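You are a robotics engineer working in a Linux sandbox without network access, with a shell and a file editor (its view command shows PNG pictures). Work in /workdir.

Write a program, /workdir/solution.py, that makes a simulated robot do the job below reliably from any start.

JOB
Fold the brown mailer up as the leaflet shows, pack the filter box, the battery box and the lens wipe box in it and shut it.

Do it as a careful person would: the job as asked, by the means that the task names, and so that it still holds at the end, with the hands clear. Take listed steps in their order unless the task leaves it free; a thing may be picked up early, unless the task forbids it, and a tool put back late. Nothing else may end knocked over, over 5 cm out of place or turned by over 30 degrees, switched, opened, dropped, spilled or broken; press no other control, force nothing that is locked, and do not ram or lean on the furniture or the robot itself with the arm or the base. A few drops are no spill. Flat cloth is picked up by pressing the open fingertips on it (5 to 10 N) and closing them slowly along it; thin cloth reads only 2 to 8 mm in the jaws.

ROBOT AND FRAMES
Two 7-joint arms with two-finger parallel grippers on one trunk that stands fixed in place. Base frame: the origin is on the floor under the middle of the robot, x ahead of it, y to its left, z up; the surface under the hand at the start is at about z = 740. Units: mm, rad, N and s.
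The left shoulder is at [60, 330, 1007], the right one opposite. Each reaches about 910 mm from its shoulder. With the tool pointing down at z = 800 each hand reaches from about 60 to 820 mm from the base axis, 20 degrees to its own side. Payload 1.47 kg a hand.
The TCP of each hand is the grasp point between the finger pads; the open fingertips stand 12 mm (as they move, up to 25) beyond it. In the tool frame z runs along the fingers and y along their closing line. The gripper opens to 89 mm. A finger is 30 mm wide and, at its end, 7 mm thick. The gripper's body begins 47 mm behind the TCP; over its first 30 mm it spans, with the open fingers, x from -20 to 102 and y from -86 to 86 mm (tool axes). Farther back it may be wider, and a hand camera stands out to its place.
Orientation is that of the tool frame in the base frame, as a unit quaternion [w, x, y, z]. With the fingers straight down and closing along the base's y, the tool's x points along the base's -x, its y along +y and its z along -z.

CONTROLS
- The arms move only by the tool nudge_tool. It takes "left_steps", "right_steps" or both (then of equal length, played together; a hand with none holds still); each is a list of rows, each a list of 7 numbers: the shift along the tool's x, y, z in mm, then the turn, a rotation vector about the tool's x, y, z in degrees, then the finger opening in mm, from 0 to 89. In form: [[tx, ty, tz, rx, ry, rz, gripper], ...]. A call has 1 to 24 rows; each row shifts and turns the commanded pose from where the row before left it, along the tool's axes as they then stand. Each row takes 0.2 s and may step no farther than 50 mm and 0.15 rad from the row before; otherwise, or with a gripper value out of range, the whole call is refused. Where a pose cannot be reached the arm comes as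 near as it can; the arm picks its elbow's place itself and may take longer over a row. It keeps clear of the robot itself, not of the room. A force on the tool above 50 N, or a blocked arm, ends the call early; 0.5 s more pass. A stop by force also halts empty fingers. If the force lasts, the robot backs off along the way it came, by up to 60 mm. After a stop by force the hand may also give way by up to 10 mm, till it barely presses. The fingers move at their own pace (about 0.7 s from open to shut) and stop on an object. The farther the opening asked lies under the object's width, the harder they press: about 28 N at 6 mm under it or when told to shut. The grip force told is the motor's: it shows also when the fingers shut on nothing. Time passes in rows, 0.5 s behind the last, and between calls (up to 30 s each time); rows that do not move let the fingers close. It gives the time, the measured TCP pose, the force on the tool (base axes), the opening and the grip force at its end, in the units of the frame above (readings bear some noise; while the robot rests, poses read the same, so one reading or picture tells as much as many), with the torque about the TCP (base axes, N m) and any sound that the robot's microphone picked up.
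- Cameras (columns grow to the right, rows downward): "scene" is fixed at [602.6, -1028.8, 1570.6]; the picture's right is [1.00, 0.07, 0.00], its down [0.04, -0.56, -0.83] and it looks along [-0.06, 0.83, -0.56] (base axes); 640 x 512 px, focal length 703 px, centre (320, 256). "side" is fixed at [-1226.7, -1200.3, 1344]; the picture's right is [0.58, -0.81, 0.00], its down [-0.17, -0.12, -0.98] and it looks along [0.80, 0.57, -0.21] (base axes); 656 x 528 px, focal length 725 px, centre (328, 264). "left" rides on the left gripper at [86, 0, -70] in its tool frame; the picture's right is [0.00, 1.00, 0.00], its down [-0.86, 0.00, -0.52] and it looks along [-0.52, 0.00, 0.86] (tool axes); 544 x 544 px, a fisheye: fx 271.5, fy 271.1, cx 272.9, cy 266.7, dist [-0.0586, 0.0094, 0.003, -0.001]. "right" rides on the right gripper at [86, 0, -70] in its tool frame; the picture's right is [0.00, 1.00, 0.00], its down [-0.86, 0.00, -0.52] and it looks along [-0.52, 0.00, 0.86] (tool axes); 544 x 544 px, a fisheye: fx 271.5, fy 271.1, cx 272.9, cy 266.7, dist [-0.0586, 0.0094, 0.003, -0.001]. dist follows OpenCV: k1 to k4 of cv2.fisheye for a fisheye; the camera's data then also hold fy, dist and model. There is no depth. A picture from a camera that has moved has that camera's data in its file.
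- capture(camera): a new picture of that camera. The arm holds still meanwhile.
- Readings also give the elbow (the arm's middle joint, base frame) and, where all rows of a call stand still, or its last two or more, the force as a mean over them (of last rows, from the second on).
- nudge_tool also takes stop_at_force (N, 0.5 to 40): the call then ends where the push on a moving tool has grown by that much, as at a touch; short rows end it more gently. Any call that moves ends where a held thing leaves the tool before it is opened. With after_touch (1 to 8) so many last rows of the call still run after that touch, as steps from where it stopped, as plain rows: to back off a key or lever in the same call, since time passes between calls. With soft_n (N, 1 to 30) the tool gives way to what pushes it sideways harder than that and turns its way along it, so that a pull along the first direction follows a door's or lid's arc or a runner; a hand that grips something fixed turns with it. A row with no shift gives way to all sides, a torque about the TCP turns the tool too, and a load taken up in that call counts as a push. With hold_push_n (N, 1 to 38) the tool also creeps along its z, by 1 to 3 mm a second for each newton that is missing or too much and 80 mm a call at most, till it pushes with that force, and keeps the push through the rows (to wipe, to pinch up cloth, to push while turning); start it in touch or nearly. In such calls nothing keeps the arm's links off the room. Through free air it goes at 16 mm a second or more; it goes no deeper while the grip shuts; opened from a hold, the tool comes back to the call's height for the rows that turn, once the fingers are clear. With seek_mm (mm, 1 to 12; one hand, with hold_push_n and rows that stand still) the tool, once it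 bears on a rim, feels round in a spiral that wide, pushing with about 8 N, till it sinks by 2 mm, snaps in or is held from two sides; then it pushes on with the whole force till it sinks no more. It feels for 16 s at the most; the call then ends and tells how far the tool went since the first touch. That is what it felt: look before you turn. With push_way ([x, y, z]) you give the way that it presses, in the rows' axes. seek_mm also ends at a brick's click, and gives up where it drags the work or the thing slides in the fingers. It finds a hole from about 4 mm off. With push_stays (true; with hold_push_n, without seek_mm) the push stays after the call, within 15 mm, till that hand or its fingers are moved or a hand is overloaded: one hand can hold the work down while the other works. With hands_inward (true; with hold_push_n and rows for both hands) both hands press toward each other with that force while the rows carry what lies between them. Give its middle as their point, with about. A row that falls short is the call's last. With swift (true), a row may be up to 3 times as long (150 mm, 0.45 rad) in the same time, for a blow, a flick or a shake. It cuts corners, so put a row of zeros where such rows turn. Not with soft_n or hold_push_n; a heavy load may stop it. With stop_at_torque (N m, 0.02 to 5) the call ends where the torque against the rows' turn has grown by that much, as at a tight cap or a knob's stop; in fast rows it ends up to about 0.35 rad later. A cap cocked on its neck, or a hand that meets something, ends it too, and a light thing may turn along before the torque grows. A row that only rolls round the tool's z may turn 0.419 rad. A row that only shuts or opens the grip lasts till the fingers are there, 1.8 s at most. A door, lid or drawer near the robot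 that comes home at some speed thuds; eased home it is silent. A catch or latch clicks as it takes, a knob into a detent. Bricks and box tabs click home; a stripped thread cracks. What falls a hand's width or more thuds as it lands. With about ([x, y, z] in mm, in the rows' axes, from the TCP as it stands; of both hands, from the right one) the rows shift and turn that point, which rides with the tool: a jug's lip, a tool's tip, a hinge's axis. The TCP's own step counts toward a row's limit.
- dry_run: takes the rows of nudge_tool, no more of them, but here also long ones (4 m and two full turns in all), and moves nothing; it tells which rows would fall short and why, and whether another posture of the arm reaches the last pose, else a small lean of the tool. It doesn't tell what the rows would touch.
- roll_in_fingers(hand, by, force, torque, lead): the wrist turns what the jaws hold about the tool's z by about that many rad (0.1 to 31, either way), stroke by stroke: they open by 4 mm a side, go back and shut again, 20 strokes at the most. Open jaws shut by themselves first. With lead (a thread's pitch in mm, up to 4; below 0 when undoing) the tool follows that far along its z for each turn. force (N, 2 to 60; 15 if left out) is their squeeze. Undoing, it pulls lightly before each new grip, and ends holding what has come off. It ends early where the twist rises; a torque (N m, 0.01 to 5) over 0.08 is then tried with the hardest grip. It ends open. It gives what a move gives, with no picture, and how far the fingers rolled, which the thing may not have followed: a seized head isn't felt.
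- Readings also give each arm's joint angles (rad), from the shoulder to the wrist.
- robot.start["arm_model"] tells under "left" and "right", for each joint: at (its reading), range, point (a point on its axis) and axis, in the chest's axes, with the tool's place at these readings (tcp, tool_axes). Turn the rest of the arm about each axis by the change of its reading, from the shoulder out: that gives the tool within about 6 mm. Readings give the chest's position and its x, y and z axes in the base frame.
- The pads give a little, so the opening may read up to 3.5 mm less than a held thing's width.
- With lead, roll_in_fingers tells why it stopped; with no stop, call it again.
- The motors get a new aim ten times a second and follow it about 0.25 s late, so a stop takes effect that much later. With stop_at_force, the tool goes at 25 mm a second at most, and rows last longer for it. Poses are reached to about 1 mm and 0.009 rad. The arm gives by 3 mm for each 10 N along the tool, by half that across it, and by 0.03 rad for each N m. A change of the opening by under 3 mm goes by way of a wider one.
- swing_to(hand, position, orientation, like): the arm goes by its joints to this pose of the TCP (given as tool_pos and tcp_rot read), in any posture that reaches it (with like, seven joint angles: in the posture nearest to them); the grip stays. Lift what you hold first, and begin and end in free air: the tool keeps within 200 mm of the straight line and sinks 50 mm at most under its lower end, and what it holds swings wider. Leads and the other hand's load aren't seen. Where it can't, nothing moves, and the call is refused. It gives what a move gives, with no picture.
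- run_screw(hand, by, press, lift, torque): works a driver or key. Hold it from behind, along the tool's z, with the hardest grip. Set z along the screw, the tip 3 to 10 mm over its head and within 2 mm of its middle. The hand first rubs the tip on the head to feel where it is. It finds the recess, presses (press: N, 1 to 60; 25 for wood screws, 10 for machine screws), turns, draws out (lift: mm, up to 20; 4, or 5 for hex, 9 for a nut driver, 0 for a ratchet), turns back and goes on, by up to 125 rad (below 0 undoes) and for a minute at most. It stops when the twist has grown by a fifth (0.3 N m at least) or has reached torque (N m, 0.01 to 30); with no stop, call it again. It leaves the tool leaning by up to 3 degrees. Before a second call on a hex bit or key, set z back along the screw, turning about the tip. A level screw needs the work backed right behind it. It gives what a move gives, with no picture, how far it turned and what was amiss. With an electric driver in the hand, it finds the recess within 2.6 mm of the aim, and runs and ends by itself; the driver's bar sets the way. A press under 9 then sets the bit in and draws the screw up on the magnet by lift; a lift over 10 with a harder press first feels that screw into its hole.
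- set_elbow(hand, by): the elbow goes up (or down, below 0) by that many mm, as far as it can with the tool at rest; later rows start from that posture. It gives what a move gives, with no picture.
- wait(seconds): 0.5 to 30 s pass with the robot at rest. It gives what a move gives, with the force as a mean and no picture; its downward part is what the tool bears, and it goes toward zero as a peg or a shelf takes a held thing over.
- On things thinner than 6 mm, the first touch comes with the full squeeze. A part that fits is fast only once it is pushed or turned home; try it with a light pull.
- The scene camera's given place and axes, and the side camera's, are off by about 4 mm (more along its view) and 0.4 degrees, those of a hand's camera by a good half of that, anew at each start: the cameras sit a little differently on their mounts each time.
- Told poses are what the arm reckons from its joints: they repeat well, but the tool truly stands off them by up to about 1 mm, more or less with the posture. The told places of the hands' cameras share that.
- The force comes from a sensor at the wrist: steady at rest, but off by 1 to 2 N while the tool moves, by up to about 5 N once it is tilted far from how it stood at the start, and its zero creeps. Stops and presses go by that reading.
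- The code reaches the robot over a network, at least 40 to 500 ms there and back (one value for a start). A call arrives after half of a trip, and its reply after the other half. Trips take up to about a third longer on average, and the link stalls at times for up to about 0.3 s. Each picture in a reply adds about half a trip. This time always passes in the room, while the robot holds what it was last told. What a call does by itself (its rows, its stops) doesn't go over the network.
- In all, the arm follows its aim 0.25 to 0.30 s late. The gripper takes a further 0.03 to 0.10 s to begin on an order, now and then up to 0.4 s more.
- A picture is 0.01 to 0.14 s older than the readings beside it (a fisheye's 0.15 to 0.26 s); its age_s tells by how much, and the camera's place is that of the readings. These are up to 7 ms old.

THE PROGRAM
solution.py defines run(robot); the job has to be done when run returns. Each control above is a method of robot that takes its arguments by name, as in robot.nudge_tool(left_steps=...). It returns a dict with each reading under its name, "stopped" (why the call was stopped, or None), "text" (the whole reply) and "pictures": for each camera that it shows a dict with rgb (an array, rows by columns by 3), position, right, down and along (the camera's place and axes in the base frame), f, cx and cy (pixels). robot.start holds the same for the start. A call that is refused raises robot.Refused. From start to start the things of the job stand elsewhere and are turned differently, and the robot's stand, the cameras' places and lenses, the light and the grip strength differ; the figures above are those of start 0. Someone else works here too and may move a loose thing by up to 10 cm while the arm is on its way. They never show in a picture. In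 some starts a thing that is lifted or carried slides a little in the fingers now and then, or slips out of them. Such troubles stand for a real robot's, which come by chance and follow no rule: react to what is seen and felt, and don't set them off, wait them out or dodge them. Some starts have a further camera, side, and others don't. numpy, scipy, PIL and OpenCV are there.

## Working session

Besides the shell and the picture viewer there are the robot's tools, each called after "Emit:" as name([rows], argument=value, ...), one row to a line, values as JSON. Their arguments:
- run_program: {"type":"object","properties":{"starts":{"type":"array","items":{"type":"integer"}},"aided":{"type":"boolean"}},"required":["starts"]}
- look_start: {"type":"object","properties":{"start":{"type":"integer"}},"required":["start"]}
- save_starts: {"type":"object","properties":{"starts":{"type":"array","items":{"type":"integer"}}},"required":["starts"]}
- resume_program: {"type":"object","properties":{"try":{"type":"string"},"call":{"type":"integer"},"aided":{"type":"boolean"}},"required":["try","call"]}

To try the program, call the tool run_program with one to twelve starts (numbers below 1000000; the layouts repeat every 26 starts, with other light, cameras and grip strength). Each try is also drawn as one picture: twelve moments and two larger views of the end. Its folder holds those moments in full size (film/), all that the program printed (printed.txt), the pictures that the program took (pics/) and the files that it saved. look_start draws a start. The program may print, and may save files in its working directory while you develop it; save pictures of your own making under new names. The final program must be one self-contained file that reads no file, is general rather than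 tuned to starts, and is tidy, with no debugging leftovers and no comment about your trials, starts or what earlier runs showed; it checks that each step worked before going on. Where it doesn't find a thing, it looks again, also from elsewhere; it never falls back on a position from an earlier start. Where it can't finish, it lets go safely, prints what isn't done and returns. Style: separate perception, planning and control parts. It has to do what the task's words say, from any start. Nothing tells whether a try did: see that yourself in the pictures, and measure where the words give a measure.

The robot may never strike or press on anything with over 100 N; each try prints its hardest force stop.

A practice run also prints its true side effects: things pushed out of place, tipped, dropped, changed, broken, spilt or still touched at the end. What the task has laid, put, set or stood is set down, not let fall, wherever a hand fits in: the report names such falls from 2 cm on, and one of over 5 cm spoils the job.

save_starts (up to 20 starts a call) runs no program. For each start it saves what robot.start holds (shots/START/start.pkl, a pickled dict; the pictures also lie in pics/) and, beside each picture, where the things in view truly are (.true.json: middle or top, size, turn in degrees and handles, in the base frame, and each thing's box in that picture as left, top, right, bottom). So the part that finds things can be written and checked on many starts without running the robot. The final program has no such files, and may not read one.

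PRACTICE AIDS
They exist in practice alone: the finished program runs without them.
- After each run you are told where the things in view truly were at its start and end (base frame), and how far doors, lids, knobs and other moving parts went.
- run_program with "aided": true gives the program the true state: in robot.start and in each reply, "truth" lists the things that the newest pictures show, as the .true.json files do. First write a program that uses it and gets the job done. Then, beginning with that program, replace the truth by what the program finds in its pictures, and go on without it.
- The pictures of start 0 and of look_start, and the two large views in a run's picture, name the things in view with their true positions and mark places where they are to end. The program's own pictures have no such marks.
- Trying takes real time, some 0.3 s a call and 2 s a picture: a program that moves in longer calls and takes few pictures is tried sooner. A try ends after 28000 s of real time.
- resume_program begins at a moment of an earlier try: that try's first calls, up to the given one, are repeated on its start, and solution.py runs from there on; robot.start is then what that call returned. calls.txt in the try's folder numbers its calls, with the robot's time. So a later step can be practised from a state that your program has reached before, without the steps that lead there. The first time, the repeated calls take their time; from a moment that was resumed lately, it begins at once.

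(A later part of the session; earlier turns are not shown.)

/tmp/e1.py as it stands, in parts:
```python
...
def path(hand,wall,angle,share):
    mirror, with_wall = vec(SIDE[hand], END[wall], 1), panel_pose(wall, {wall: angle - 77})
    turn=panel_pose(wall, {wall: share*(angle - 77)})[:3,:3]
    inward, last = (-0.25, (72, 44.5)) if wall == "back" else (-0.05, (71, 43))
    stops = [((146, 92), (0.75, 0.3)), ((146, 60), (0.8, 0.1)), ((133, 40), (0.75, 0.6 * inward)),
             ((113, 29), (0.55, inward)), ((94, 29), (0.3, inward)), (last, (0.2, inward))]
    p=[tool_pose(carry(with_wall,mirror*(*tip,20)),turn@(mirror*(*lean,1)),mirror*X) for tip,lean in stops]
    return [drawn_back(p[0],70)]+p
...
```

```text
truly, parts that move: brown mailer left wall top turns from 90 (shut) to 0 (open) degrees: 0 at the start, -2.6 to 91.1 on the way, 88.5 at the end; brown mailer left outer wall turns from 90 (shut) to 0 (open) degrees: 0 at the start, -0.1 to 90.5 on the way, 89.6 at the end; brown mailer left inner wall turns from 90 (shut) to 0 (open) degrees: 0 at the start, 0 to 139.9 on the way, 91.9 at the end; brown mailer left back ear turns from 90 (shut) to 0 (open) degrees: 0 at the start, -1.3 to 154.7 on the way, 89.5 at the end; brown mailer left front ear turns from 90 (shut) to 0 (open) degrees: -0 at the start, -1.8 to 154.1 on the way, 89.6 at the end; brown mailer back wall turns from 90 (shut) to 0 (open) degrees: -0 at the start, -0.1 to 136.1 on the way, 89.9 at the end; brown mailer left lid wing turns from 90 (shut) to 0 (open) degrees: 0 at the start, -0.1 to 88.7 on the way, 87.9 at the end; brown mailer front wall turns from 90 (shut) to 0 (open) degrees: 0 at the start, 0 to 135.7 on the way, 90.5 at the end
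Trying again: a move was stopped: stopped in row 7 (right hand): the held thing left the tool; the commanded pose is now the measured one.
The mailer is folded, packed and shut.

start 215: the program ran to its end; ended at 1307 s after 475 calls; force stops 1, the hardest at 53 N; side effects: none; picture: runs/093_start215/film.png
truly, at the start (base frame, mm): brown mailer middle [530.0, -183.0, 741.0], turned -65.0 degrees; filter box middle [507.0, 243.0, 748.0], turned -2.0 degrees; brown mailer inside top [534.0, -182.0, 743.0], turned -65.0 degrees; battery box middle [799.0, -302.0, 751.0], turned 64.0 degrees; lens wipe box middle [733.0, -393.0, 749.0], turned -17.0 degrees; brown mailer right front ear middle [498.0, -333.0, 741.0], turned to -0.0 degrees (shut 90.0, open 0.0); brown mailer right inner wall middle [614.0, -364.0, 741.0], turned to 0.0 degrees (shut 90.0, open 0.0); brown mailer right wall top middle [599.0, -333.0, 741.0], turned to 0.0 degrees (shut 90.0, open 0.0); brown mailer right outer wall middle [585.0, -301.0, 741.0], turned to 0.0 degrees (shut 90.0, open 0.0); brown mailer front wall middle [446.0, -222.0, 741.0], turned to 0.0 degrees (shut 90.0, open 0.0); brown mailer left inner wall middle [447.0, -3.0, 741.0], turned to 0.0 degrees (shut 90.0, open 0.0); brown mailer left wall top middle [461.0, -34.0, 741.0], turned to 0.0 degrees (shut 90.0, open 0.0); brown mailer right back ear middle [665.0, -256.0, 741.0], turned to 0.0 degrees (shut 90.0, open 0.0); brown mailer left outer wall middle [476.0, -65.0, 741.0], turned to 0.0 degrees (shut 90.0, open 0.0); brown mailer left front ear middle [396.0, -111.0, 741.0], turned to -0.0 degrees (shut 90.0, open 0.0); brown mailer left back ear middle [562.0, -34.0, 741.0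], turned to 0.0 degrees (shut 90.0, open 0.0)
truly, at the end (base frame, mm): brown mailer middle [514.0, -29.0, 741.0], turned -86.0 degrees; filter box middle [493.0, -25.0, 751.0], turned 4.0 degrees; brown mailer inside top [518.0, -29.0, 743.0], turned -86.0 degrees; battery box middle [525.0, 31.0, 754.0], turned 95.0 degrees; lens wipe box middle [529.0, -84.0, 752.0], turned -81.0 degrees; brown mailer left wall top middle [506.0, 66.0, 805.0], turned to 87.2 degrees (shut 90.0, open 0.0); brown mailer right wall top middle [521.0, -124.0, 805.0], turned to 86.0 degrees (shut 90.0, open 0.0); brown mailer left front ear middle [473.0, 63.0, 772.0], turned to 89.6 degrees (shut 90.0, open 0.0); brown mailer left lid wing middle [508.0, 58.0, 781.0], turned to 88.0 degrees (shut 90.0, open 0.0); brown mailer right front ear middle [487.0, -127.0, 772.0], turned to 89.6 degrees (shut 90.0, open 0.0); brown mailer right lid wing middle [521.0, -117.0, 781.0], turned to 87.9 degrees (shut 90.0, open 0.0); brown mailer lid middle [515.0, -29.0, 804.0], turned to 90.1 degrees (shut 90.0, open 0.0); brown mailer left outer wall middle [506.0, 69.0, 773.0], turned to 89.6 degrees (shut 90.0, open 0.0); brown mailer left inner wall middle [507.0, 62.0, 774.0], turned to 93.1 degrees (shut 90.0, open 0.0); brown mailer right inner wall middle [521.0, -121.0, 774.0], turned to 94.4 degrees (shut 90.0, open 0.0); brown mailer right outer wall middle [521.0, -128.0, 773.0], turned to 89.6 degrees (shut 90.0, open 0.0)
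truly, parts that move: brown mailer right front ear turns from 90 (shut) to 0 (open) degrees: -0 at the start, -0.6 to 156.4 on the way, 89.6 at the end; brown mailer right inner wall turns from 90 (shut) to 0 (open) degrees: 0 at the start, 0 to 140.1 on the way, 94.4 at the end; brown mailer right wall top turns from 90 (shut) to 0 (open) degrees: 0 at the start, -3 to 90 on the way, 86 at the end; brown mailer right outer wall turns from 90 (shut) to 0 (open) degrees: 0 at the start, -0.8 to 90.5 on the way, 89.6 at the end; brown mailer front wall turns from 90 (shut) to 0 (open) degrees: 0 at the start, -0.3 to 136 on the way, 90.4 at the end; brown mailer left inner wall turns from 90 (shut) to 0 (open) degrees: 0 at the start, -0.1 to 140.3 on the way, 93.1 at the end; brown mailer left wall top turns from 90 (shut) to 0 (open) degrees: 0 at the start, -2.7 to 89.3 on the way, 87.2 at the end; brown mailer right back ear turns from 90 (shut) to 0 (open) degrees: 0 at the start, -0.8 to 157.8 on the way, 89.6 at the end
Trying again: the filter box is not where it was.
Trying again: a swing was stopped: stopped (left hand): the force on the tool passed its limit at 53 N (the readings are from after the stop); the commanded pose is now the measured one.
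The mailer is folded, packed and shut.

start 216: the program ran to its end; ended at 1200 s after 464 calls; force stops 0; side effects: none; picture: runs/093_start216/film.png
truly, at the start (base frame, mm): brown mailer middle [519.0, -3.0, 741.0], turned -88.0 degrees; filter box middle [422.0, 283.0, 748.0], turned 164.0 degrees; brown mailer inside top [523.0, -2.0, 743.0], turned -88.0 degrees; battery box middle [412.0, -294.0, 751.0], turned -157.0 degrees; lens wipe box middle [686.0, -254.0, 749.0], turned 56.0 degrees; brown mailer right inner wall middle [526.0, -202.0, 741.0], turned to 0.0 degrees (shut 90.0, open 0.0); brown mailer right wall top middle [525.0, -167.0, 741.0], turned to 0.0 degrees (shut 90.0, open 0.0); brown mailer right outer wall middle [524.0, -133.0, 741.0], turned to 0.0 degrees (shut 90.0, open 0.0); brown mailer right front ear middle [432.0, -128.0, 741.0], turned to -0.0 degrees (shut 90.0, open 0.0); brown mailer left front ear middle [423.0, 116.0, 741.0], turned to -0.0 degrees (shut 90.0, open 0.0); brown mailer right back ear middle [615.0, -122.0, 741.0], turned to 0.0 degrees (shut 90.0, open 0.0); brown mailer left wall top middle [513.0, 162.0, 741.0], turned to 0.0 degrees (shut 90.0, open 0.0); brown mailer left outer wall middle [515.0, 127.0, 741.0], turned to 0.0 degrees (shut 90.0, open 0.0); brown mailer left inner wall middle [512.0, 196.0, 741.0], turned to 0.0 degrees (shut 90.0, open 0.0); brown mailer front wall middle [426.0, -6.0, 741.0], turned to 0.0 degrees (shut 90.0, open 0.0); brown mailer left back ear middle [606.0, 123.0, 741.0], turned to 0.0 degrees (shut 90.0, open 0.0)
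truly, at the end (base frame, mm): brown mailer middle [499.0, -32.0, 741.0], turned -86.0 degrees; filter box middle [476.0, -31.0, 751.0], turned 4.0 degrees; brown mailer inside top [503.0, -32.0, 743.0], turned -86.0 degrees; battery box middle [509.0, 27.0, 754.0], turned 93.0 degrees; lens wipe box middle [513.0, -84.0, 752.0], turned 94.0 degrees; brown mailer left wall top middle [493.0, 63.0, 804.0], turned to 90.8 degrees (shut 90.0, open 0.0); brown mailer right wall top middle [505.0, -127.0, 805.0], turned to 90.4 degrees (shut 90.0, open 0.0); brown mailer left front ear middle [458.0, 61.0, 773.0], turned to 89.5 degrees (shut 90.0, open 0.0); brown mailer left lid wing middle [496.0, 56.0, 781.0], turned to 87.9 degrees (shut 90.0, open 0.0); brown mailer right front ear middle [470.0, -129.0, 773.0], turned to 89.5 degrees (shut 90.0, open 0.0); brown mailer right lid wing middle [507.0, -120.0, 781.0], turned to 87.9 degrees (shut 90.0, open 0.0); brown mailer lid middle [502.0, -32.0, 805.0], turned to 91.3 degrees (shut 90.0, open 0.0); brown mailer left outer wall middle [493.0, 66.0, 773.0], turned to 89.6 degrees (shut 90.0, open 0.0); brown mailer left inner wall middle [493.0, 60.0, 773.0], turned to 89.6 degrees (shut 90.0, open 0.0); brown mailer right outer wall middle [505.0, -130.0, 773.0], turned to 89.6 degrees (shut 90.0, open 0.0); brown mailer right inner wall middle [505.0, -124.0, 773.0], turned to 90.0 degrees (shut 90.0, open 0.0)
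truly, parts that move: brown mailer right inner wall turns from 90 (shut) to 0 (open) degrees: 0 at the start, 0 to 140.5 on the way, 90 at the end; brown mailer right wall top turns from 90 (shut) to 0 (open) degrees: 0 at the start, -2.9 to 94.3 on the way, 90.4 at the end; brown mailer right outer wall turns from 90 (shut) to 0 (open) degrees: 0 at the start, -0.1 to 90.5 on the way, 89.6 at the end; brown mailer right front ear turns from 90 (shut) to 0 (open) degrees: -0 at the start, -0.4 to 155.8 on the way, 89.5 at the end; brown mailer left front ear turns from 90 (shut) to 0 (open) degrees: -0 at the start, -1.8 to 157.6 on the way, 89.5 at the end; brown mailer right back ear turns from 90 (shut) to 0 (open) degrees: 0 at the start, -1 to 156.7 on the way, 89.6 at the end; brown mailer left wall top turns from 90 (shut) to 0 (open) degrees: 0 at the start, -2.7 to 93.3 on the way, 90.8 at the end; brown mailer left outer wall turns from 90 (shut) to 0 (open) degrees: 0 at the start, 0 to 90.5 on the way, 89.6 at the end
The mailer is folded, packed and shut.

start 217: the program ran to its end; ended at 1212 s after 470 calls; force stops 0; side effects: none; picture: runs/093_start217/film.png
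truly, at the start (base frame, mm): brown mailer middle [537.0, -25.0, 741.0], turned -107.0 degrees; filter box middle [496.0, 381.0, 748.0], turned -44.0 degrees; brown mailer inside top [541.0, -27.0, 743.0], turned -107.0 degrees; battery box middle [419.0, -314.0, 751.0], turned -45.0 degrees; lens wipe box middle [545.0, -373.0, 749.0], turned 75.0 degrees; brown mailer right inner wall middle [479.0, -216.0, 741.0], turned to 0.0 degrees (shut 90.0, open 0.0); brown mailer left front ear middle [485.0, 118.0, 741.0], turned to -0.0 degrees (shut 90.0, open 0.0); brown mailer right wall top middle [489.0, -183.0, 741.0], turned to 0.0 degrees (shut 90.0, open 0.0); brown mailer right outer wall middle [499.0, -150.0, 741.0], turned to 0.0 degrees (shut 90.0, open 0.0); brown mailer front wall middle [448.0, 2.0, 741.0], turned to 0.0 degrees (shut 90.0, open 0.0); brown mailer right front ear middle [413.0, -116.0, 741.0], turned to -0.0 degrees (shut 90.0, open 0.0); brown mailer left outer wall middle [575.0, 99.0, 741.0], turned to 0.0 degrees (shut 90.0, open 0.0); brown mailer left wall top middle [585.0, 132.0, 741.0], turned to 0.0 degrees (shut 90.0, open 0.0); brown mailer left inner wall middle [595.0, 165.0, 741.0], turned to 0.0 degrees (shut 90.0, open 0.0); brown mailer right back ear middle [589.0, -169.0, 741.0], turned to 0.0 degrees (shut 90.0, open 0.0); brown mailer left back ear middle [660.0, 65.0, 741.0], turned to 0.0 degrees (shut 90.0, open 0.0)
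truly, at the end (base frame, mm): brown mailer middle [506.0, -28.0, 741.0], turned -86.0 degrees; filter box middle [488.0, -25.0, 751.0], turned -87.0 degrees; brown mailer inside top [510.0, -28.0, 743.0], turned -86.0 degrees; battery box middle [516.0, 31.0, 754.0], turned 94.0 degrees; brown mailer left wall top middle [500.0, 67.0, 805.0], turned to 88.8 degrees (shut 90.0, open 0.0); brown mailer right wall top middle [512.0, -123.0, 805.0], turned to 86.1 degrees (shut 90.0, open 0.0); brown mailer left front ear middle [466.0, 65.0, 771.0], turned to 89.6 degrees (shut 90.0, open 0.0); brown mailer left lid wing middle [501.0, 60.0, 781.0], turned to 87.9 degrees (shut 90.0, open 0.0); brown mailer right front ear middle [478.0, -125.0, 771.0], turned to 89.6 degrees (shut 90.0, open 0.0); brown mailer right lid wing middle [512.0, -116.0, 781.0], turned to 87.9 degrees (shut 90.0, open 0.0); brown mailer lid middle [507.0, -28.0, 804.0], turned to 90.1 degrees (shut 90.0, open 0.0); brown mailer left outer wall middle [500.0, 70.0, 773.0], turned to 89.6 degrees (shut 90.0, open 0.0); brown mailer left inner wall middle [500.0, 64.0, 774.0], turned to 91.6 degrees (shut 90.0, open 0.0); brown mailer right inner wall middle [512.0, -120.0, 774.0], turned to 94.3 degrees (shut 90.0, open 0.0); brown mailer right outer wall middle [512.0, -126.0, 773.0], turned to 89.6 degrees (shut 90.0, open 0.0); brown mailer tuck flap middle [448.0, -32.0, 776.0], turned to 89.5 degrees (shut 90.0, open 0.0)
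truly, parts that move: brown mailer right inner wall turns from 90 (shut) to 0 (open) degrees: 0 at the start, 0 to 140 on the way, 94.3 at the end; brown mailer left front ear turns from 90 (shut) to 0 (open) degrees: -0 at the start, -1.7 to 154.5 on the way, 89.6 at the end; brown mailer right wall top turns from 90 (shut) to 0 (open) degrees: 0 at the start, -2.8 to 90.8 on the way, 86.1 at the end; brown mailer right outer wall turns from 90 (shut) to 0 (open) degrees: 0 at the start, -0.1 to 90.5 on the way, 89.6 at the end; brown mailer front wall turns from 90 (shut) to 0 (open) degrees: 0 at the start, 0 to 135.7 on the way, 90.5 at the end; brown mailer right front ear turns from 90 (shut) to 0 (open) degrees: -0 at the start, -0.4 to 156.4 on the way, 89.6 at the end; brown mailer left outer wall turns from 90 (shut) to 0 (open) degrees: 0 at the start, -0.1 to 90.5 on the way, 89.6 at the end; brown mailer left wall top turns from 90 (shut) to 0 (open) degrees: 0 at the start, -2.6 to 92.3 on the way, 88.8 at the end
The mailer is folded, packed and shut.

start 218: the program ran to its end; ended at 1076 s after 431 calls; force stops 0; side effects: none; picture: runs/093_start218/film.png
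truly, at the start (base frame, mm): brown mailer middle [514.0, 81.0, 741.0], turned -117.0 degrees; filter box middle [436.0, 343.0, 748.0], turned -174.0 degrees; brown mailer inside top [517.0, 79.0, 743.0], turned -117.0 degrees; battery box middle [519.0, -264.0, 751.0], turned -40.0 degrees; lens wipe box middle [750.0, -253.0, 749.0], turned 94.0 degrees; brown mailer front wall middle [431.0, 123.0, 741.0], turned to 0.0 degrees (shut 90.0, open 0.0); brown mailer right inner wall middle [423.0, -97.0, 741.0], turned to 0.0 degrees (shut 90.0, open 0.0); brown mailer left front ear middle [488.0, 232.0, 741.0], turned to -0.0 degrees (shut 90.0, open 0.0); brown mailer right wall top middle [439.0, -66.0, 741.0], turned to 0.0 degrees (shut 90.0, open 0.0); brown mailer right outer wall middle [455.0, -35.0, 741.0], turned to 0.0 degrees (shut 90.0, open 0.0); brown mailer right back ear middle [540.0, -70.0, 741.0], turned to 0.0 degrees (shut 90.0, open 0.0); brown mailer left outer wall middle [573.0, 197.0, 741.0], turned to 0.0 degrees (shut 90.0, open 0.0); brown mailer right front ear middle [376.0, 14.0, 741.0], turned to -0.0 degrees (shut 90.0, open 0.0); brown mailer left wall top middle [589.0, 228.0, 741.0], turned to 0.0 degrees (shut 90.0, open 0.0); brown mailer left inner wall middle [604.0, 258.0, 741.0], turned to 0.0 degrees (shut 90.0, open 0.0); brown mailer right lid wing middle [629.0, -102.0, 741.0], turned to 0.0 degrees (shut 90.0, open 0.0)
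truly, at the end (base frame, mm): brown mailer middle [500.0, -29.0, 741.0], turned -88.0 degrees; filter box middle [485.0, -25.0, 751.0], turned 92.0 degrees; brown mailer inside top [504.0, -29.0, 743.0], turned -88.0 degrees; lens wipe box middle [515.0, -81.0, 752.0], turned 92.0 degrees; brown mailer left wall top middle [497.0, 66.0, 805.0], turned to 89.0 degrees (shut 90.0, open 0.0); brown mailer right wall top middle [502.0, -124.0, 805.0], turned to 88.3 degrees (shut 90.0, open 0.0); brown mailer right front ear middle [468.0, -125.0, 772.0], turned to 89.5 degrees (shut 90.0, open 0.0); brown mailer left lid wing middle [497.0, 59.0, 781.0], turned to 87.9 degrees (shut 90.0, open 0.0); brown mailer right lid wing middle [502.0, -117.0, 781.0], turned to 87.9 degrees (shut 90.0, open 0.0); brown mailer lid middle [500.0, -29.0, 804.0], turned to 89.6 degrees (shut 90.0, open 0.0); brown mailer left outer wall middle [497.0, 69.0, 773.0], turned to 89.6 degrees (shut 90.0, open 0.0); brown mailer left inner wall middle [497.0, 63.0, 774.0], turned to 91.4 degrees (shut 90.0, open 0.0); brown mailer right outer wall middle [502.0, -128.0, 773.0], turned to 89.6 degrees (shut 90.0, open 0.0); brown mailer right inner wall middle [502.0, -121.0, 774.0], turned to 92.1 degrees (shut 90.0, open 0.0); brown mailer tuck flap middle [441.0, -31.0, 776.0], turned to 89.9 degrees (shut 90.0, open 0.0); brown mailer front wall middle [438.0, -31.0, 773.0], turned to 89.0 degrees (shut 90.0, open 0.0)
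truly, parts that move: brown mailer front wall turns from 90 (shut) to 0 (open) degrees: 0 at the start, 0 to 136.2 on the way, 89 at the end; brown mailer right inner wall turns from 90 (shut) to 0 (open) degrees: 0 at the start, 0 to 139.8 on the way, 92.1 at the end; brown mailer left front ear turns from 90 (shut) to 0 (open) degrees: -0 at the start, -2.3 to 156.6 on the way, 89.5 at the end; brown mailer right wall top turns from 90 (shut) to 0 (open) degrees: 0 at the start, -2.9 to 91.5 on the way, 88.3 at the end; brown mailer right outer wall turns from 90 (shut) to 0 (open) degrees: 0 at the start, -0.1 to 90.5 on the way, 89.6 at the end; brown mailer right back ear turns from 90 (shut) to 0 (open) degrees: 0 at the start, -1 to 157.5 on the way, 89.6 at the end; brown mailer left outer wall turns from 90 (shut) to 0 (open) degrees: 0 at the start, -0.5 to 90.5 on the way, 89.6 at the end; brown mailer right front ear turns from 90 (shut) to 0 (open) degrees: -0 at the start, -0.9 to 154.9 on the way, 89.5 at the end
The mailer is folded, packed and shut.

start 219: the program ran to its end; ended at 1122 s after 435 calls; force stops 0; side effects: none; picture: runs/093_start219/film.png
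truly, at the start (base frame, mm): brown mailer middle [546.0, -112.0, 741.0], turned -87.0 degrees; filter box middle [633.0, 154.0, 748.0], turned 83.0 degrees; brown mailer inside top [550.0, -112.0, 743.0], turned -87.0 degrees; battery box middle [628.0, -424.0, 751.0], turned 40.0 degrees; lens wipe box middle [773.0, -417.0, 749.0], turned -127.0 degrees; brown mailer left front ear middle [448.0, 5.0, 741.0], turned to -0.0 degrees (shut 90.0, open 0.0); brown mailer left outer wall middle [539.0, 18.0, 741.0], turned to 0.0 degrees (shut 90.0, open 0.0); brown mailer left wall top middle [537.0, 53.0, 741.0], turned to 0.0 degrees (shut 90.0, open 0.0); brown mailer left inner wall middle [535.0, 87.0, 741.0], turned to 0.0 degrees (shut 90.0, open 0.0); brown mailer left back ear middle [631.0, 16.0, 741.0], turned to 0.0 degrees (shut 90.0, open 0.0); brown mailer front wall middle [453.0, -117.0, 741.0], turned to 0.0 degrees (shut 90.0, open 0.0); brown mailer back wall middle [639.0, -107.0, 741.0], turned to -0.0 degrees (shut 90.0, open 0.0); brown mailer left lid wing middle [725.0, 9.0, 741.0], turned to 0.0 degrees (shut 90.0, open 0.0); brown mailer right front ear middle [461.0, -239.0, 741.0], turned to -0.0 degrees (shut 90.0, open 0.0); brown mailer lid middle [730.0, -101.0, 741.0], turned to -0.0 degrees (shut 90.0, open 0.0); brown mailer right outer wall middle [553.0, -242.0, 741.0], turned to 0.0 degrees (shut 90.0, open 0.0)
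truly, at the end (base frame, mm): brown mailer middle [563.0, -41.0, 741.0], turned -90.0 degrees; filter box middle [546.0, -37.0, 751.0], turned 90.0 degrees; brown mailer inside top [567.0, -41.0, 743.0], turned -90.0 degrees; battery box middle [580.0, 19.0, 754.0], turned -90.0 degrees; lens wipe box middle [580.0, -92.0, 752.0], turned -88.0 degrees; brown mailer right wall top middle [563.0, -136.0, 805.0], turned to 87.9 degrees (shut 90.0, open 0.0); brown mailer left wall top middle [562.0, 54.0, 805.0], turned to 89.2 degrees (shut 90.0, open 0.0); brown mailer right front ear middle [528.0, -136.0, 772.0], turned to 89.5 degrees (shut 90.0, open 0.0); brown mailer left front ear middle [528.0, 54.0, 772.0], turned to 89.5 degrees (shut 90.0, open 0.0); brown mailer right lid wing middle [563.0, -129.0, 780.0], turned to 87.9 degrees (shut 90.0, open 0.0); brown mailer left lid wing middle [562.0, 47.0, 780.0], turned to 87.9 degrees (shut 90.0, open 0.0); brown mailer lid middle [563.0, -41.0, 804.0], turned to 89.6 degrees (shut 90.0, open 0.0); brown mailer right outer wall middle [563.0, -139.0, 773.0], turned to 89.6 degrees (shut 90.0, open 0.0); brown mailer right inner wall middle [563.0, -133.0, 774.0], turned to 92.5 degrees (shut 90.0, open 0.0); brown mailer left outer wall middle [562.0, 58.0, 773.0], turned to 89.6 degrees (shut 90.0, open 0.0); brown mailer left inner wall middle [562.0, 51.0, 774.0], turned to 91.2 degrees (shut 90.0, open 0.0)
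truly, parts that move: brown mailer left front ear turns from 90 (shut) to 0 (open) degrees: -0 at the start, -2.5 to 154.8 on the way, 89.5 at the end; brown mailer left outer wall turns from 90 (shut) to 0 (open) degrees: 0 at the start, 0 to 90.5 on the way, 89.6 at the end; brown mailer left wall top turns from 90 (shut) to 0 (open) degrees: 0 at the start, -2.5 to 91.2 on the way, 89.2 at the end; brown mailer left inner wall turns from 90 (shut) to 0 (open) degrees: 0 at the start, 0 to 140.4 on the way, 91.2 at the end; brown mailer left back ear turns from 90 (shut) to 0 (open) degrees: 0 at the start, -1.9 to 154.1 on the way, 89.6 at the end; brown mailer front wall turns from 90 (shut) to 0 (open) degrees: 0 at the start, -0.2 to 136.4 on the way, 88.8 at the end; brown mailer back wall turns from 90 (shut) to 0 (open) degrees: -0 at the start, -0.1 to 135.7 on the way, 91 at the end; brown mailer left lid wing turns from 90 (shut) to 0 (open) degrees: 0 at the start, 0 to 89.6 on the way, 87.9 at the end
The mailer is folded, packed and shut.

start 220: the program ran to its end; ended at 1191 s after 445 calls; force stops 0; side effects: none; picture: runs/093_start220/film.png
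truly, at the start (base frame, mm): brown mailer middle [462.0, 68.0, 741.0], turned -112.0 degrees; filter box middle [328.0, 298.0, 748.0], turned 148.0 degrees; brown mailer inside top [466.0, 67.0, 743.0], turned -112.0 degrees; battery box middle [396.0, -246.0, 751.0], turned -138.0 degrees; lens wipe box middle [575.0, -305.0, 749.0], turned 16.0 degrees; brown mailer left front ear middle [422.0, 216.0, 741.0], turned to -0.0 degrees (shut 90.0, open 0.0); brown mailer left outer wall middle [510.0, 189.0, 741.0], turned to 0.0 degrees (shut 90.0, open 0.0); brown mailer left wall top middle [523.0, 221.0, 741.0], turned to 0.0 degrees (shut 90.0, open 0.0); brown mailer front wall middle [376.0, 103.0, 741.0], turned to 0.0 degrees (shut 90.0, open 0.0); brown mailer left inner wall middle [536.0, 253.0, 741.0], turned to 0.0 degrees (shut 90.0, open 0.0); brown mailer left back ear middle [593.0, 148.0, 741.0], turned to 0.0 degrees (shut 90.0, open 0.0); brown mailer right inner wall middle [389.0, -117.0, 741.0], turned to 0.0 degrees (shut 90.0, open 0.0); brown mailer right wall top middle [401.0, -85.0, 741.0], turned to 0.0 degrees (shut 90.0, open 0.0); brown mailer back wall middle [549.0, 34.0, 741.0], turned to -0.0 degrees (shut 90.0, open 0.0); brown mailer right front ear middle [332.0, -12.0, 741.0], turned to -0.0 degrees (shut 90.0, open 0.0); brown mailer right outer wall middle [414.0, -53.0, 741.0], turned to 0.0 degrees (shut 90.0, open 0.0)
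truly, at the end (base frame, mm): brown mailer middle [495.0, -31.0, 741.0], turned -89.0 degrees; filter box middle [480.0, -28.0, 751.0], turned -89.0 degrees; brown mailer inside top [499.0, -31.0, 743.0], turned -89.0 degrees; battery box middle [508.0, 27.0, 754.0], turned -89.0 degrees; lens wipe box middle [512.0, -83.0, 752.0], turned 92.0 degrees; brown mailer left wall top middle [493.0, 65.0, 805.0], turned to 88.6 degrees (shut 90.0, open 0.0); brown mailer right wall top middle [497.0, -126.0, 805.0], turned to 83.8 degrees (shut 90.0, open 0.0); brown mailer left front ear middle [458.0, 64.0, 772.0], turned to 89.5 degrees (shut 90.0, open 0.0); brown mailer right front ear middle [463.0, -127.0, 772.0], turned to 89.5 degrees (shut 90.0, open 0.0); brown mailer left lid wing middle [493.0, 57.0, 780.0], turned to 87.9 degrees (shut 90.0, open 0.0); brown mailer right lid wing middle [497.0, -118.0, 780.0], turned to 88.5 degrees (shut 90.0, open 0.0); brown mailer lid middle [496.0, -31.0, 804.0], turned to 89.6 degrees (shut 90.0, open 0.0); brown mailer left outer wall middle [493.0, 68.0, 773.0], turned to 89.6 degrees (shut 90.0, open 0.0); brown mailer left inner wall middle [493.0, 61.0, 774.0], turned to 91.8 degrees (shut 90.0, open 0.0); brown mailer right inner wall middle [497.0, -122.0, 774.0], turned to 96.0 degrees (shut 90.0, open 0.0); brown mailer right outer wall middle [497.0, -129.0, 773.0], turned to 89.6 degrees (shut 90.0, open 0.0)
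truly, parts that move: brown mailer left front ear turns from 90 (shut) to 0 (open) degrees: -0 at the start, -2.2 to 154.1 on the way, 89.5 at the end; brown mailer left outer wall turns from 90 (shut) to 0 (open) degrees: 0 at the start, -0.6 to 90.5 on the way, 89.6 at the end; brown mailer left wall top turns from 90 (shut) to 0 (open) degrees: 0 at the start, -2.8 to 90.9 on the way, 88.6 at the end; brown mailer front wall turns from 90 (shut) to 0 (open) degrees: 0 at the start, 0 to 136.2 on the way, 89.4 at the end; brown mailer left inner wall turns from 90 (shut) to 0 (open) degrees: 0 at the start, 0 to 140.6 on the way, 91.8 at the end; brown mailer left back ear turns from 90 (shut) to 0 (open) degrees: 0 at the start, -1.2 to 156.2 on the way, 89.6 at the end; brown mailer right inner wall turns from 90 (shut) to 0 (open) degrees: 0 at the start, 0 to 140.1 on the way, 96 at the end; brown mailer right wall top turns from 90 (shut) to 0 (open) degrees: 0 at the start, -2.7 to 87.4 on the way, 83.8 at the end
The mailer is folded, packed and shut.

start 221: the program ran to its end; ended at 1235 s after 476 calls; force stops 0; side effects: none; picture: runs/093_start221/film.png
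truly, at the start (base frame, mm): brown mailer middle [522.0, -83.0, 741.0], turned -112.0 degrees; filter box middle [486.0, 256.0, 748.0], turned 67.0 degrees; brown mailer inside top [526.0, -84.0, 743.0], turned -112.0 degrees; battery box middle [511.0, -387.0, 751.0], turned -125.0 degrees; lens wipe box middle [501.0, -509.0, 749.0], turned 102.0 degrees; brown mailer right inner wall middle [448.0, -267.0, 741.0], turned to 0.0 degrees (shut 90.0, open 0.0); brown mailer right wall top middle [461.0, -235.0, 741.0], turned to 0.0 degrees (shut 90.0, open 0.0); brown mailer left front ear middle [483.0, 65.0, 741.0], turned to -0.0 degrees (shut 90.0, open 0.0); brown mailer right outer wall middle [474.0, -203.0, 741.0], turned to 0.0 degrees (shut 90.0, open 0.0); brown mailer front wall middle [436.0, -48.0, 741.0], turned to 0.0 degrees (shut 90.0, open 0.0); brown mailer left outer wall middle [571.0, 38.0, 741.0], turned to 0.0 degrees (shut 90.0, open 0.0); brown mailer right front ear middle [392.0, -162.0, 741.0], turned to -0.0 degrees (shut 90.0, open 0.0); brown mailer right back ear middle [562.0, -230.0, 741.0], turned to 0.0 degrees (shut 90.0, open 0.0); brown mailer left wall top middle [584.0, 70.0, 741.0], turned to 0.0 degrees (shut 90.0, open 0.0); brown mailer left inner wall middle [597.0, 102.0, 741.0], turned to 0.0 degrees (shut 90.0, open 0.0); brown mailer left back ear middle [653.0, -3.0, 741.0], turned to 0.0 degrees (shut 90.0, open 0.0)
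truly, at the end (base frame, mm): brown mailer middle [480.0, -100.0, 741.0], turned -87.0 degrees; filter box middle [459.0, -96.0, 751.0], turned 3.0 degrees; brown mailer inside top [484.0, -100.0, 743.0], turned -87.0 degrees; lens wipe box middle [493.0, -150.0, 752.0], turned -87.0 degrees; brown mailer left wall top middle [475.0, -5.0, 805.0], turned to 87.7 degrees (shut 90.0, open 0.0); brown mailer right wall top middle [485.0, -195.0, 805.0], turned to 90.1 degrees (shut 90.0, open 0.0); brown mailer left front ear middle [442.0, -7.0, 771.0], turned to 89.6 degrees (shut 90.0, open 0.0); brown mailer right front ear middle [451.0, -197.0, 771.0], turned to 89.6 degrees (shut 90.0, open 0.0); brown mailer left lid wing middle [477.0, -12.0, 780.0], turned to 87.9 degrees (shut 90.0, open 0.0); brown mailer right lid wing middle [485.0, -188.0, 780.0], turned to 87.9 degrees (shut 90.0, open 0.0); brown mailer lid middle [482.0, -100.0, 804.0], turned to 90.8 degrees (shut 90.0, open 0.0); brown mailer left outer wall middle [475.0, -2.0, 773.0], turned to 89.6 degrees (shut 90.0, open 0.0); brown mailer left inner wall middle [475.0, -8.0, 774.0], turned to 92.7 degrees (shut 90.0, open 0.0); brown mailer right outer wall middle [485.0, -199.0, 773.0], turned to 89.6 degrees (shut 90.0, open 0.0); brown mailer right inner wall middle [485.0, -192.0, 773.0], turned to 90.3 degrees (shut 90.0, open 0.0); brown mailer tuck flap middle [422.0, -103.0, 775.0], turned to 88.9 degrees (shut 90.0, open 0.0)
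truly, parts that move: brown mailer right inner wall turns from 90 (shut) to 0 (open) degrees: 0 at the start, 0 to 140.3 on the way, 90.3 at the end; brown mailer right wall top turns from 90 (shut) to 0 (open) degrees: 0 at the start, -2.9 to 94.5 on the way, 90.1 at the end; brown mailer left front ear turns from 90 (shut) to 0 (open) degrees: -0 at the start, -1.9 to 154.7 on the way, 89.6 at the end; brown mailer right outer wall turns from 90 (shut) to 0 (open) degrees: 0 at the start, 0 to 90.5 on the way, 89.6 at the end; brown mailer front wall turns from 90 (shut) to 0 (open) degrees: 0 at the start, -0.1 to 135.9 on the way, 90.5 at the end; brown mailer left outer wall turns from 90 (shut) to 0 (open) degrees: 0 at the start, -0.3 to 90.5 on the way, 89.6 at the end; brown mailer right front ear turns from 90 (shut) to 0 (open) degrees: -0 at the start, -0.7 to 159 on the way, 89.6 at the end; brown mailer right back ear turns from 90 (shut) to 0 (open) degrees: 0 at the start, -0.8 to 154.1 on the way, 89.5 at the end
Trying again: swing_to was refused: it found no way there; nothing moved.
The mailer is folded, packed and shut.

start 222: the program ran to its end; ended at 1163 s after 474 calls; force stops 1, the hardest at 50 N; side effects: none; picture: runs/093_start222/film.png
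truly, at the start (base frame, mm): brown mailer middle [557.0, 185.0, 741.0], turned -106.0 degrees; filter box middle [633.0, 482.0, 748.0], turned 34.0 degrees; brown mailer inside top [561.0, 184.0, 743.0], turned -106.0 degrees; battery box middle [505.0, -116.0, 751.0], turned 173.0 degrees; lens wipe box middle [640.0, -185.0, 749.0], turned 120.0 degrees; brown mailer right inner wall middle [503.0, -6.0, 741.0], turned to 0.0 degrees (shut 90.0, open 0.0); brown mailer right wall top middle [513.0, 27.0, 741.0], turned to 0.0 degrees (shut 90.0, open 0.0); brown mailer right outer wall middle [522.0, 60.0, 741.0], turned to 0.0 degrees (shut 90.0, open 0.0); brown mailer right front ear middle [436.0, 93.0, 741.0], turned to -0.0 degrees (shut 90.0, open 0.0); brown mailer right back ear middle [612.0, 43.0, 741.0], turned to 0.0 degrees (shut 90.0, open 0.0); brown mailer front wall middle [468.0, 211.0, 741.0], turned to 0.0 degrees (shut 90.0, open 0.0); brown mailer left front ear middle [502.0, 328.0, 741.0], turned to -0.0 degrees (shut 90.0, open 0.0); brown mailer right lid wing middle [706.0, 29.0, 741.0], turned to 0.0 degrees (shut 90.0, open 0.0); brown mailer left outer wall middle [593.0, 311.0, 741.0], turned to 0.0 degrees (shut 90.0, open 0.0); brown mailer left wall top middle [602.0, 344.0, 741.0], turned to 0.0 degrees (shut 90.0, open 0.0); brown mailer back wall middle [647.0, 160.0, 741.0], turned to -0.0 degrees (shut 90.0, open 0.0)
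truly, at the end (base frame, mm): brown mailer middle [509.0, -27.0, 741.0], turned -84.0 degrees; filter box middle [501.0, -23.0, 751.0], turned 96.0 degrees; brown mailer inside top [513.0, -26.0, 743.0], turned -84.0 degrees; battery box middle [522.0, 34.0, 754.0], turned 96.0 degrees; lens wipe box middle [536.0, -79.0, 752.0], turned 102.0 degrees; brown mailer left wall top middle [498.0, 68.0, 805.0], turned to 90.3 degrees (shut 90.0, open 0.0); brown mailer right wall top middle [519.0, -121.0, 805.0], turned to 88.8 degrees (shut 90.0, open 0.0); brown mailer left front ear middle [465.0, 64.0, 772.0], turned to 89.6 degrees (shut 90.0, open 0.0); brown mailer left lid wing middle [500.0, 61.0, 780.0], turned to 87.9 degrees (shut 90.0, open 0.0); brown mailer left outer wall middle [498.0, 71.0, 773.0], turned to 89.6 degrees (shut 90.0, open 0.0); brown mailer left inner wall middle [499.0, 65.0, 773.0], turned to 90.1 degrees (shut 90.0, open 0.0); brown mailer lid middle [510.0, -27.0, 804.0], turned to 90.5 degrees (shut 90.0, open 0.0); brown mailer right lid wing middle [519.0, -114.0, 780.0], turned to 87.9 degrees (shut 90.0, open 0.0); brown mailer right inner wall middle [519.0, -118.0, 774.0], turned to 91.6 degrees (shut 90.0, open 0.0); brown mailer right outer wall middle [519.0, -125.0, 773.0], turned to 89.6 degrees (shut 90.0, open 0.0); brown mailer tuck flap middle [451.0, -33.0, 775.0], turned to 89.1 degrees (shut 90.0, open 0.0)
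truly, parts that move: brown mailer right inner wall turns from 90 (shut) to 0 (open) degrees: 0 at the start, 0 to 138.7 on the way, 91.6 at the end; brown mailer right wall top turns from 90 (shut) to 0 (open) degrees: 0 at the start, -1.8 to 93.3 on the way, 88.8 at the end; brown mailer right outer wall turns from 90 (shut) to 0 (open) degrees: 0 at the start, -0.1 to 90.5 on the way, 89.6 at the end; brown mailer right front ear turns from 90 (shut) to 0 (open) degrees: -0 at the start, -0.6 to 154.7 on the way, 89.6 at the end; brown mailer right back ear turns from 90 (shut) to 0 (open) degrees: 0 at the start, -0.7 to 154.7 on the way, 89.5 at the end; brown mailer front wall turns from 90 (shut) to 0 (open) degrees: 0 at the start, -0.1 to 135.8 on the way, 90.3 at the end; brown mailer left front ear turns from 90 (shut) to 0 (open) degrees: -0 at the start, -1.9 to 156.7 on the way, 89.6 at the end; brown mailer right lid wing turns from 90 (shut) to 0 (open) degrees: 0 at the start, -1.2 to 88.8 on the way, 87.9 at the end
The mailer is folded, packed and shut.

start 223: the program ran to its end; ended at 1252 s after 483 calls; force stops 0; side effects: spares box on the floor; picture: runs/093_start223/film.png
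truly, at the start (base frame, mm): brown mailer middle [560.0, 44.0, 741.0], turned -84.0 degrees; filter box middle [518.0, 348.0, 748.0], turned 78.0 degrees; brown mailer inside top [564.0, 44.0, 743.0], turned -84.0 degrees; battery box middle [749.0, -136.0, 751.0], turned 112.0 degrees; lens wipe box middle [714.0, -250.0, 749.0], turned 32.0 degrees; brown mailer left front ear middle [457.0, 156.0, 741.0], turned to -0.0 degrees (shut 90.0, open 0.0); brown mailer left wall top middle [544.0, 208.0, 741.0], turned to 0.0 degrees (shut 90.0, open 0.0); brown mailer left inner wall middle [540.0, 242.0, 741.0], turned to 0.0 degrees (shut 90.0, open 0.0); brown mailer left outer wall middle [547.0, 173.0, 741.0], turned to 0.0 degrees (shut 90.0, open 0.0); brown mailer front wall middle [468.0, 34.0, 741.0], turned to 0.0 degrees (shut 90.0, open 0.0); brown mailer right front ear middle [482.0, -88.0, 741.0], turned to -0.0 degrees (shut 90.0, open 0.0); brown mailer right inner wall middle [581.0, -155.0, 741.0], turned to 0.0 degrees (shut 90.0, open 0.0); brown mailer right wall top middle [577.0, -120.0, 741.0], turned to 0.0 degrees (shut 90.0, open 0.0); brown mailer left back ear middle [639.0, 175.0, 741.0], turned to 0.0 degrees (shut 90.0, open 0.0); brown mailer right outer wall middle [574.0, -86.0, 741.0], turned to 0.0 degrees (shut 90.0, open 0.0); brown mailer back wall middle [653.0, 53.0, 741.0], turned to -0.0 degrees (shut 90.0, open 0.0)
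truly, at the end (base frame, mm): brown mailer middle [262.0, -9.0, 34.0], turned -96.0 degrees; filter box middle [291.0, -35.0, 26.0], turned 2.0 degrees; brown mailer inside top [267.0, -9.0, 33.0], turned -96.0 degrees; battery box middle [298.0, 48.0, 30.0], turned 82.0 degrees; lens wipe box middle [315.0, 19.0, 46.0], turned 171.0 degrees
truly, parts that move: brown mailer left front ear turns from 90 (shut) to 0 (open) degrees: -0 at the start, -2.1 to 156.5 on the way, 89.5 at the end; brown mailer left wall top turns from 90 (shut) to 0 (open) degrees: 0 at the start, -3 to 90.6 on the way, 87.6 at the end; brown mailer left inner wall turns from 90 (shut) to 0 (open) degrees: 0 at the start, 0 to 140.1 on the way, 91.7 at the end; brown mailer left outer wall turns from 90 (shut) to 0 (open) degrees: 0 at the start, -0.1 to 90.5 on the way, 89.6 at the end; brown mailer front wall turns from 90 (shut) to 0 (open) degrees: 0 at the start, 0 to 136.1 on the way, 89 at the end; brown mailer right front ear turns from 90 (shut) to 0 (open) degrees: -0 at the start, -0.7 to 153.7 on the way, 89.5 at the end; brown mailer right inner wall turns from 90 (shut) to 0 (open) degrees: 0 at the start, 0 to 139 on the way, 91 at the end; brown mailer right wall top turns from 90 (shut) to 0 (open) degrees: 0 at the start, -2.9 to 91.4 on the way, 88.4 at the end
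Trying again: the lens wipe box is not where it was.
Trying again: a finger came down on something in the mailer.
Trying again: a move was stopped: stopped in row 1 (left hand): the arm was blocked (arm near the robot's body); the commanded pose is now the measured one.
Stopped because the mailer does not look as it should. Not done: shutting the lid.
```

View /workdir/runs/093_start223/film.png

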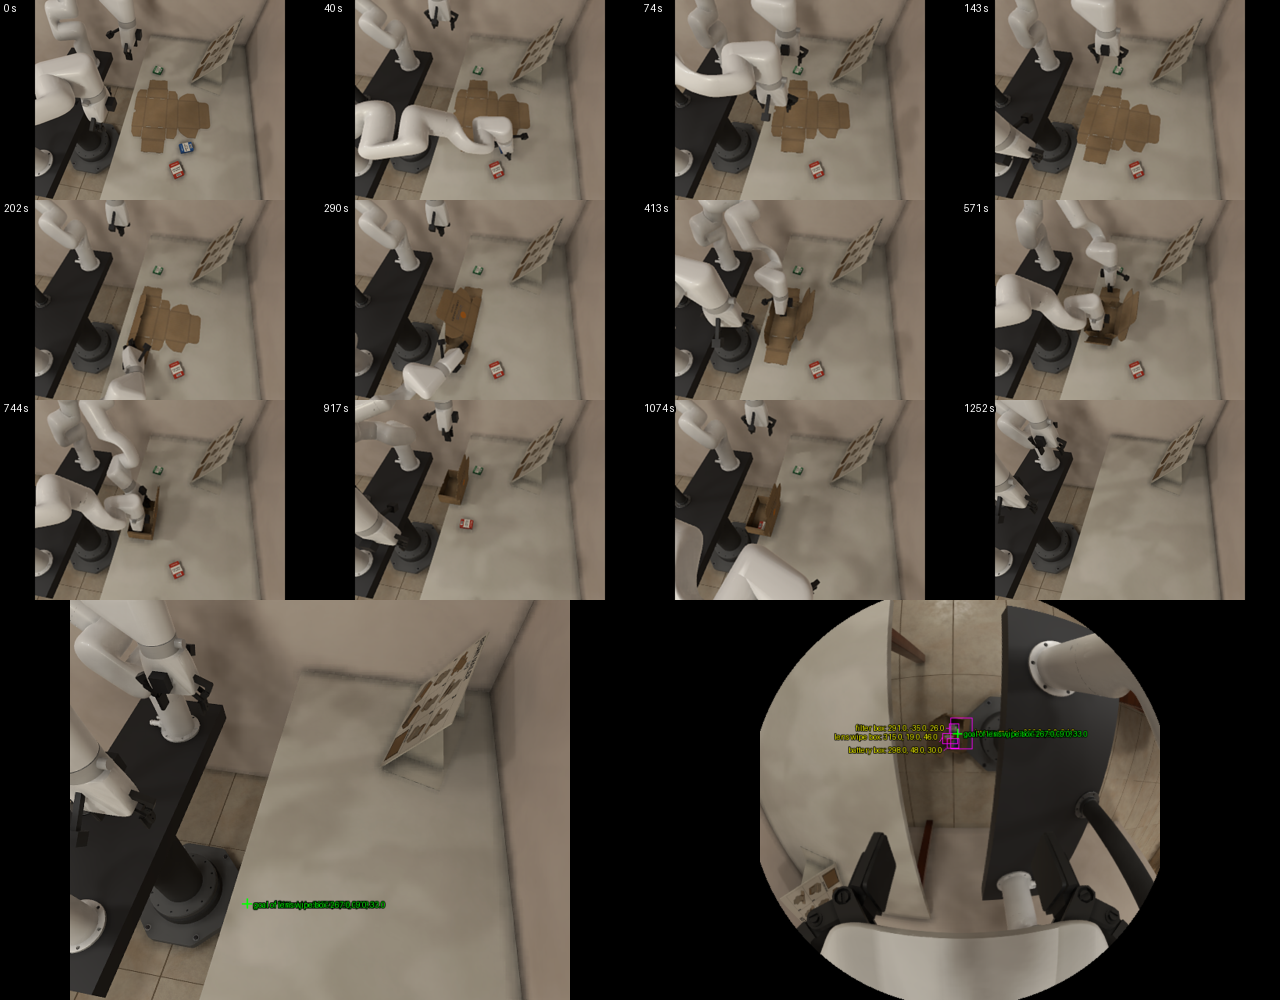

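```bash
cd /workdir; tail -75 runs/093_start223/calls.txt | cut -c1-170; ls runs/093_start223/pics/*.png | tail -22 | xargs -n1 basename | tr '\n' ' '; cat dev/offline.py | head -40
```

```text
409 1059.7 s capture
410 1060.0 s capture
411 1067.1 s swing_to
412 1073.7 s swing_to
413 1075.7 s nudge_tool
414 1075.9 s capture
415 1077.6 s nudge_tool
416 1080.8 s nudge_tool
417 1082.7 s nudge_tool
418 1087.2 s nudge_tool
419 1091.6 s nudge_tool
420 1093.3 s nudge_tool
421 1095.7 s nudge_tool
422 1097.0 s nudge_tool
423 1098.3 s nudge_tool
424 1099.6 s nudge_tool
425 1100.9 s nudge_tool
426 1103.1 s nudge_tool
427 1105.8 s nudge_tool
428 1107.7 s nudge_tool
429 1110.0 s nudge_tool
430 1116.2 s swing_to
431 1121.3 s swing_to
432 1122.8 s nudge_tool
433 1123.0 s capture
434 1123.3 s capture
435 1131.8 s swing_to
436 1137.2 s swing_to
437 1139.2 s nudge_tool
438 1139.5 s capture
439 1141.2 s nudge_tool
440 1144.3 s nudge_tool
441 1146.1 s nudge_tool
442 1149.7 s nudge_tool
443 1153.2 s nudge_tool
444 1154.9 s nudge_tool
445 1156.4 s nudge_tool
446 1157.5 s nudge_tool
447 1159.0 s nudge_tool
448 1161.1 s nudge_tool
449 1167.0 s swing_to
450 1172.4 s swing_to
451 1173.6 s nudge_tool
452 1173.8 s capture
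453 1174.2 s capture
454 1180.0 s swing_to
455 1184.6 s swing_to
456 1186.9 s nudge_tool
457 1189.9 s nudge_tool
458 1195.3 s nudge_tool
459 1200.9 s nudge_tool
460 1202.2 s nudge_tool
461 1205.0 s nudge_tool
462 1208.5 s swing_to
463 1212.4 s nudge_tool
464 1215.3 s nudge_tool
465 1216.7 s nudge_tool
466 1218.5 s nudge_tool
467 1219.6 s nudge_tool
468 1223.4 s nudge_tool
469 1224.5 s nudge_tool
470 1228.8 s nudge_tool
471 1231.4 s swing_to
472 1234.0 s swing_to
473 1235.5 s nudge_tool
474 1235.8 s capture
475 1236.1 s capture
476 1241.2 s swing_to
477 1243.5 s swing_to
478 1243.7 s capture
479 1244.0 s capture
480 1249.4 s swing_to
481 1251.7 s swing_to
482 1251.9 s capture
483 1252.3 s capture
408_left.png 409_right.png 412_left.png 413_right.png 417_right.png 430_right.png 450_left.png 451_right.png 464_left.png 465_right.png 470_right.png 489_left.png 490_right.png 495_left.png 509_left.png 510_right.png 532_left.png 533_right.png 536_left.png 537_right.png 540_left.png 541_right.png """offline.py RUN: follows a clean run's looks from its saved pictures"""
import json,sys,glob,os
exec(open('/workdir/solution.py').read().split('import pickle as _pickle')[0])
np.set_printoptions(suppress=True,precision=1,linewidth=200)
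def load(p):
    j=json.load(open(p[:-4]+'.json')); j['rgb']=cv2.imread(p)[...,::-1]; return j
run='/workdir/runs/'+sys.argv[1]
files=[f for f in sorted(glob.glob(run+'/pics/*.png')) if not os.path.basename(f).startswith('000')]
errors={h:np.zeros(6) for h in HANDS}
def view(n):
    f=[f for f in files if os.path.basename(f).startswith('%03d'%n)][0]
    return View(load(f),errors[f[:-4].split('_')[-1]])
```

```bash
cd /workdir && ls runs/093_start223/pics/*.png | xargs -n1 basename | tr '\n' ' ' | cut -c300-; cat > /tmp/mont3.py <<'E'
import sys,glob,os
from PIL import Image,ImageDraw
d='runs/093_start223'
ps=[p for p in sorted(glob.glob(d+'/pics/*_right.png')) if int(os.path.basename(p)[:3])>=335][:16]
W=Image.new('RGB',(5*300,3*300))
for j,p in enumerate(ps[:15]):
    im=Image.open(p).crop((60,20,484,444)).resize((300,300))
    ImageDraw.Draw(im).text((4,4),os.path.basename(p),fill=(255,255,0))
    W.paste(im,(300*(j%5),300*(j//5)))
W.save('/tmp/m3.png')
E
python3 /tmp/mont3.py; sed -n 335,412p runs/093_start223/calls.txt | awk '{printf "%s %s %s; ",$1,$2,substr($4,1,5)}'
```

```text
1_right.png 198_left.png 199_right.png 230_left.png 231_right.png 260_left.png 261_right.png 307_left.png 308_right.png 350_left.png 351_right.png 355_right.png 361_right.png 367_left.png 368_right.png 371_left.png 372_right.png 376_right.png 394_left.png 395_right.png 408_left.png 409_right.png 412_left.png 413_right.png 417_right.png 430_right.png 450_left.png 451_right.png 464_left.png 465_right.png 470_right.png 489_left.png 490_right.png 495_left.png 509_left.png 510_right.png 532_left.png 533_right.png 536_left.png 537_right.png 540_left.png 541_right.png 
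335 877.2 nudge; 336 878.7 nudge; 337 879.9 nudge; 338 882.0 nudge; 339 888.0 swing; 340 893.4 swing; 341 895.1 nudge; 342 895.3 captu; 343 895.6 captu; 344 902.3 swing; 345 905.0 swing; 346 906.9 nudge; 347 908.9 nudge; 348 911.2 nudge; 349 913.7 nudge; 350 914.8 nudge; 351 917.0 nudge; 352 919.3 swing; 353 925.0 swing; 354 926.3 nudge; 355 926.5 captu; 356 926.8 captu; 357 933.0 swing; 358 937.5 swing; 359 937.6 captu; 360 938.0 captu; 361 943.1 swing; 362 946.5 swing; 363 948.5 nudge; 364 948.7 captu; 365 950.3 nudge; 366 953.5 nudge; 367 955.4 nudge; 368 957.9 nudge; 369 959.2 nudge; 370 961.8 nudge; 371 962.9 nudge; 372 964.2 nudge; 373 966.4 nudge; 374 971.7 swing; 375 973.6 nudge; 376 973.8 captu; 377 975.5 nudge; 378 978.6 nudge; 379 980.4 nudge; 380 983.7 nudge; 381 986.8 nudge; 382 988.6 nudge; 383 990.8 nudge; 384 991.9 nudge; 385 993.2 nudge; 386 994.6 nudge; 387 995.9 nudge; 388 998.1 nudge; 389 1001.4 nudge; 390 1003.4 nudge; 391 1005.5 nudge; 392 1011.9 swing; 393 1016.7 swing; 394 1018.2 nudge; 395 1018.4 captu; 396 1018.8 captu; 397 1023.9 swing; 398 1030.4 swing; 399 1032.5 nudge; 400 1034.4 nudge; 401 1037.0 nudge; 402 1040.3 nudge; 403 1043.4 nudge; 404 1044.5 nudge; 405 1046.6 nudge; 406 1053.0 swing; 407 1058.2 swing; 408 1059.5 nudge; 409 1059.7 captu; 410 1060.0 captu; 411 1067.1 swing; 412 1073.7 swing; 
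```

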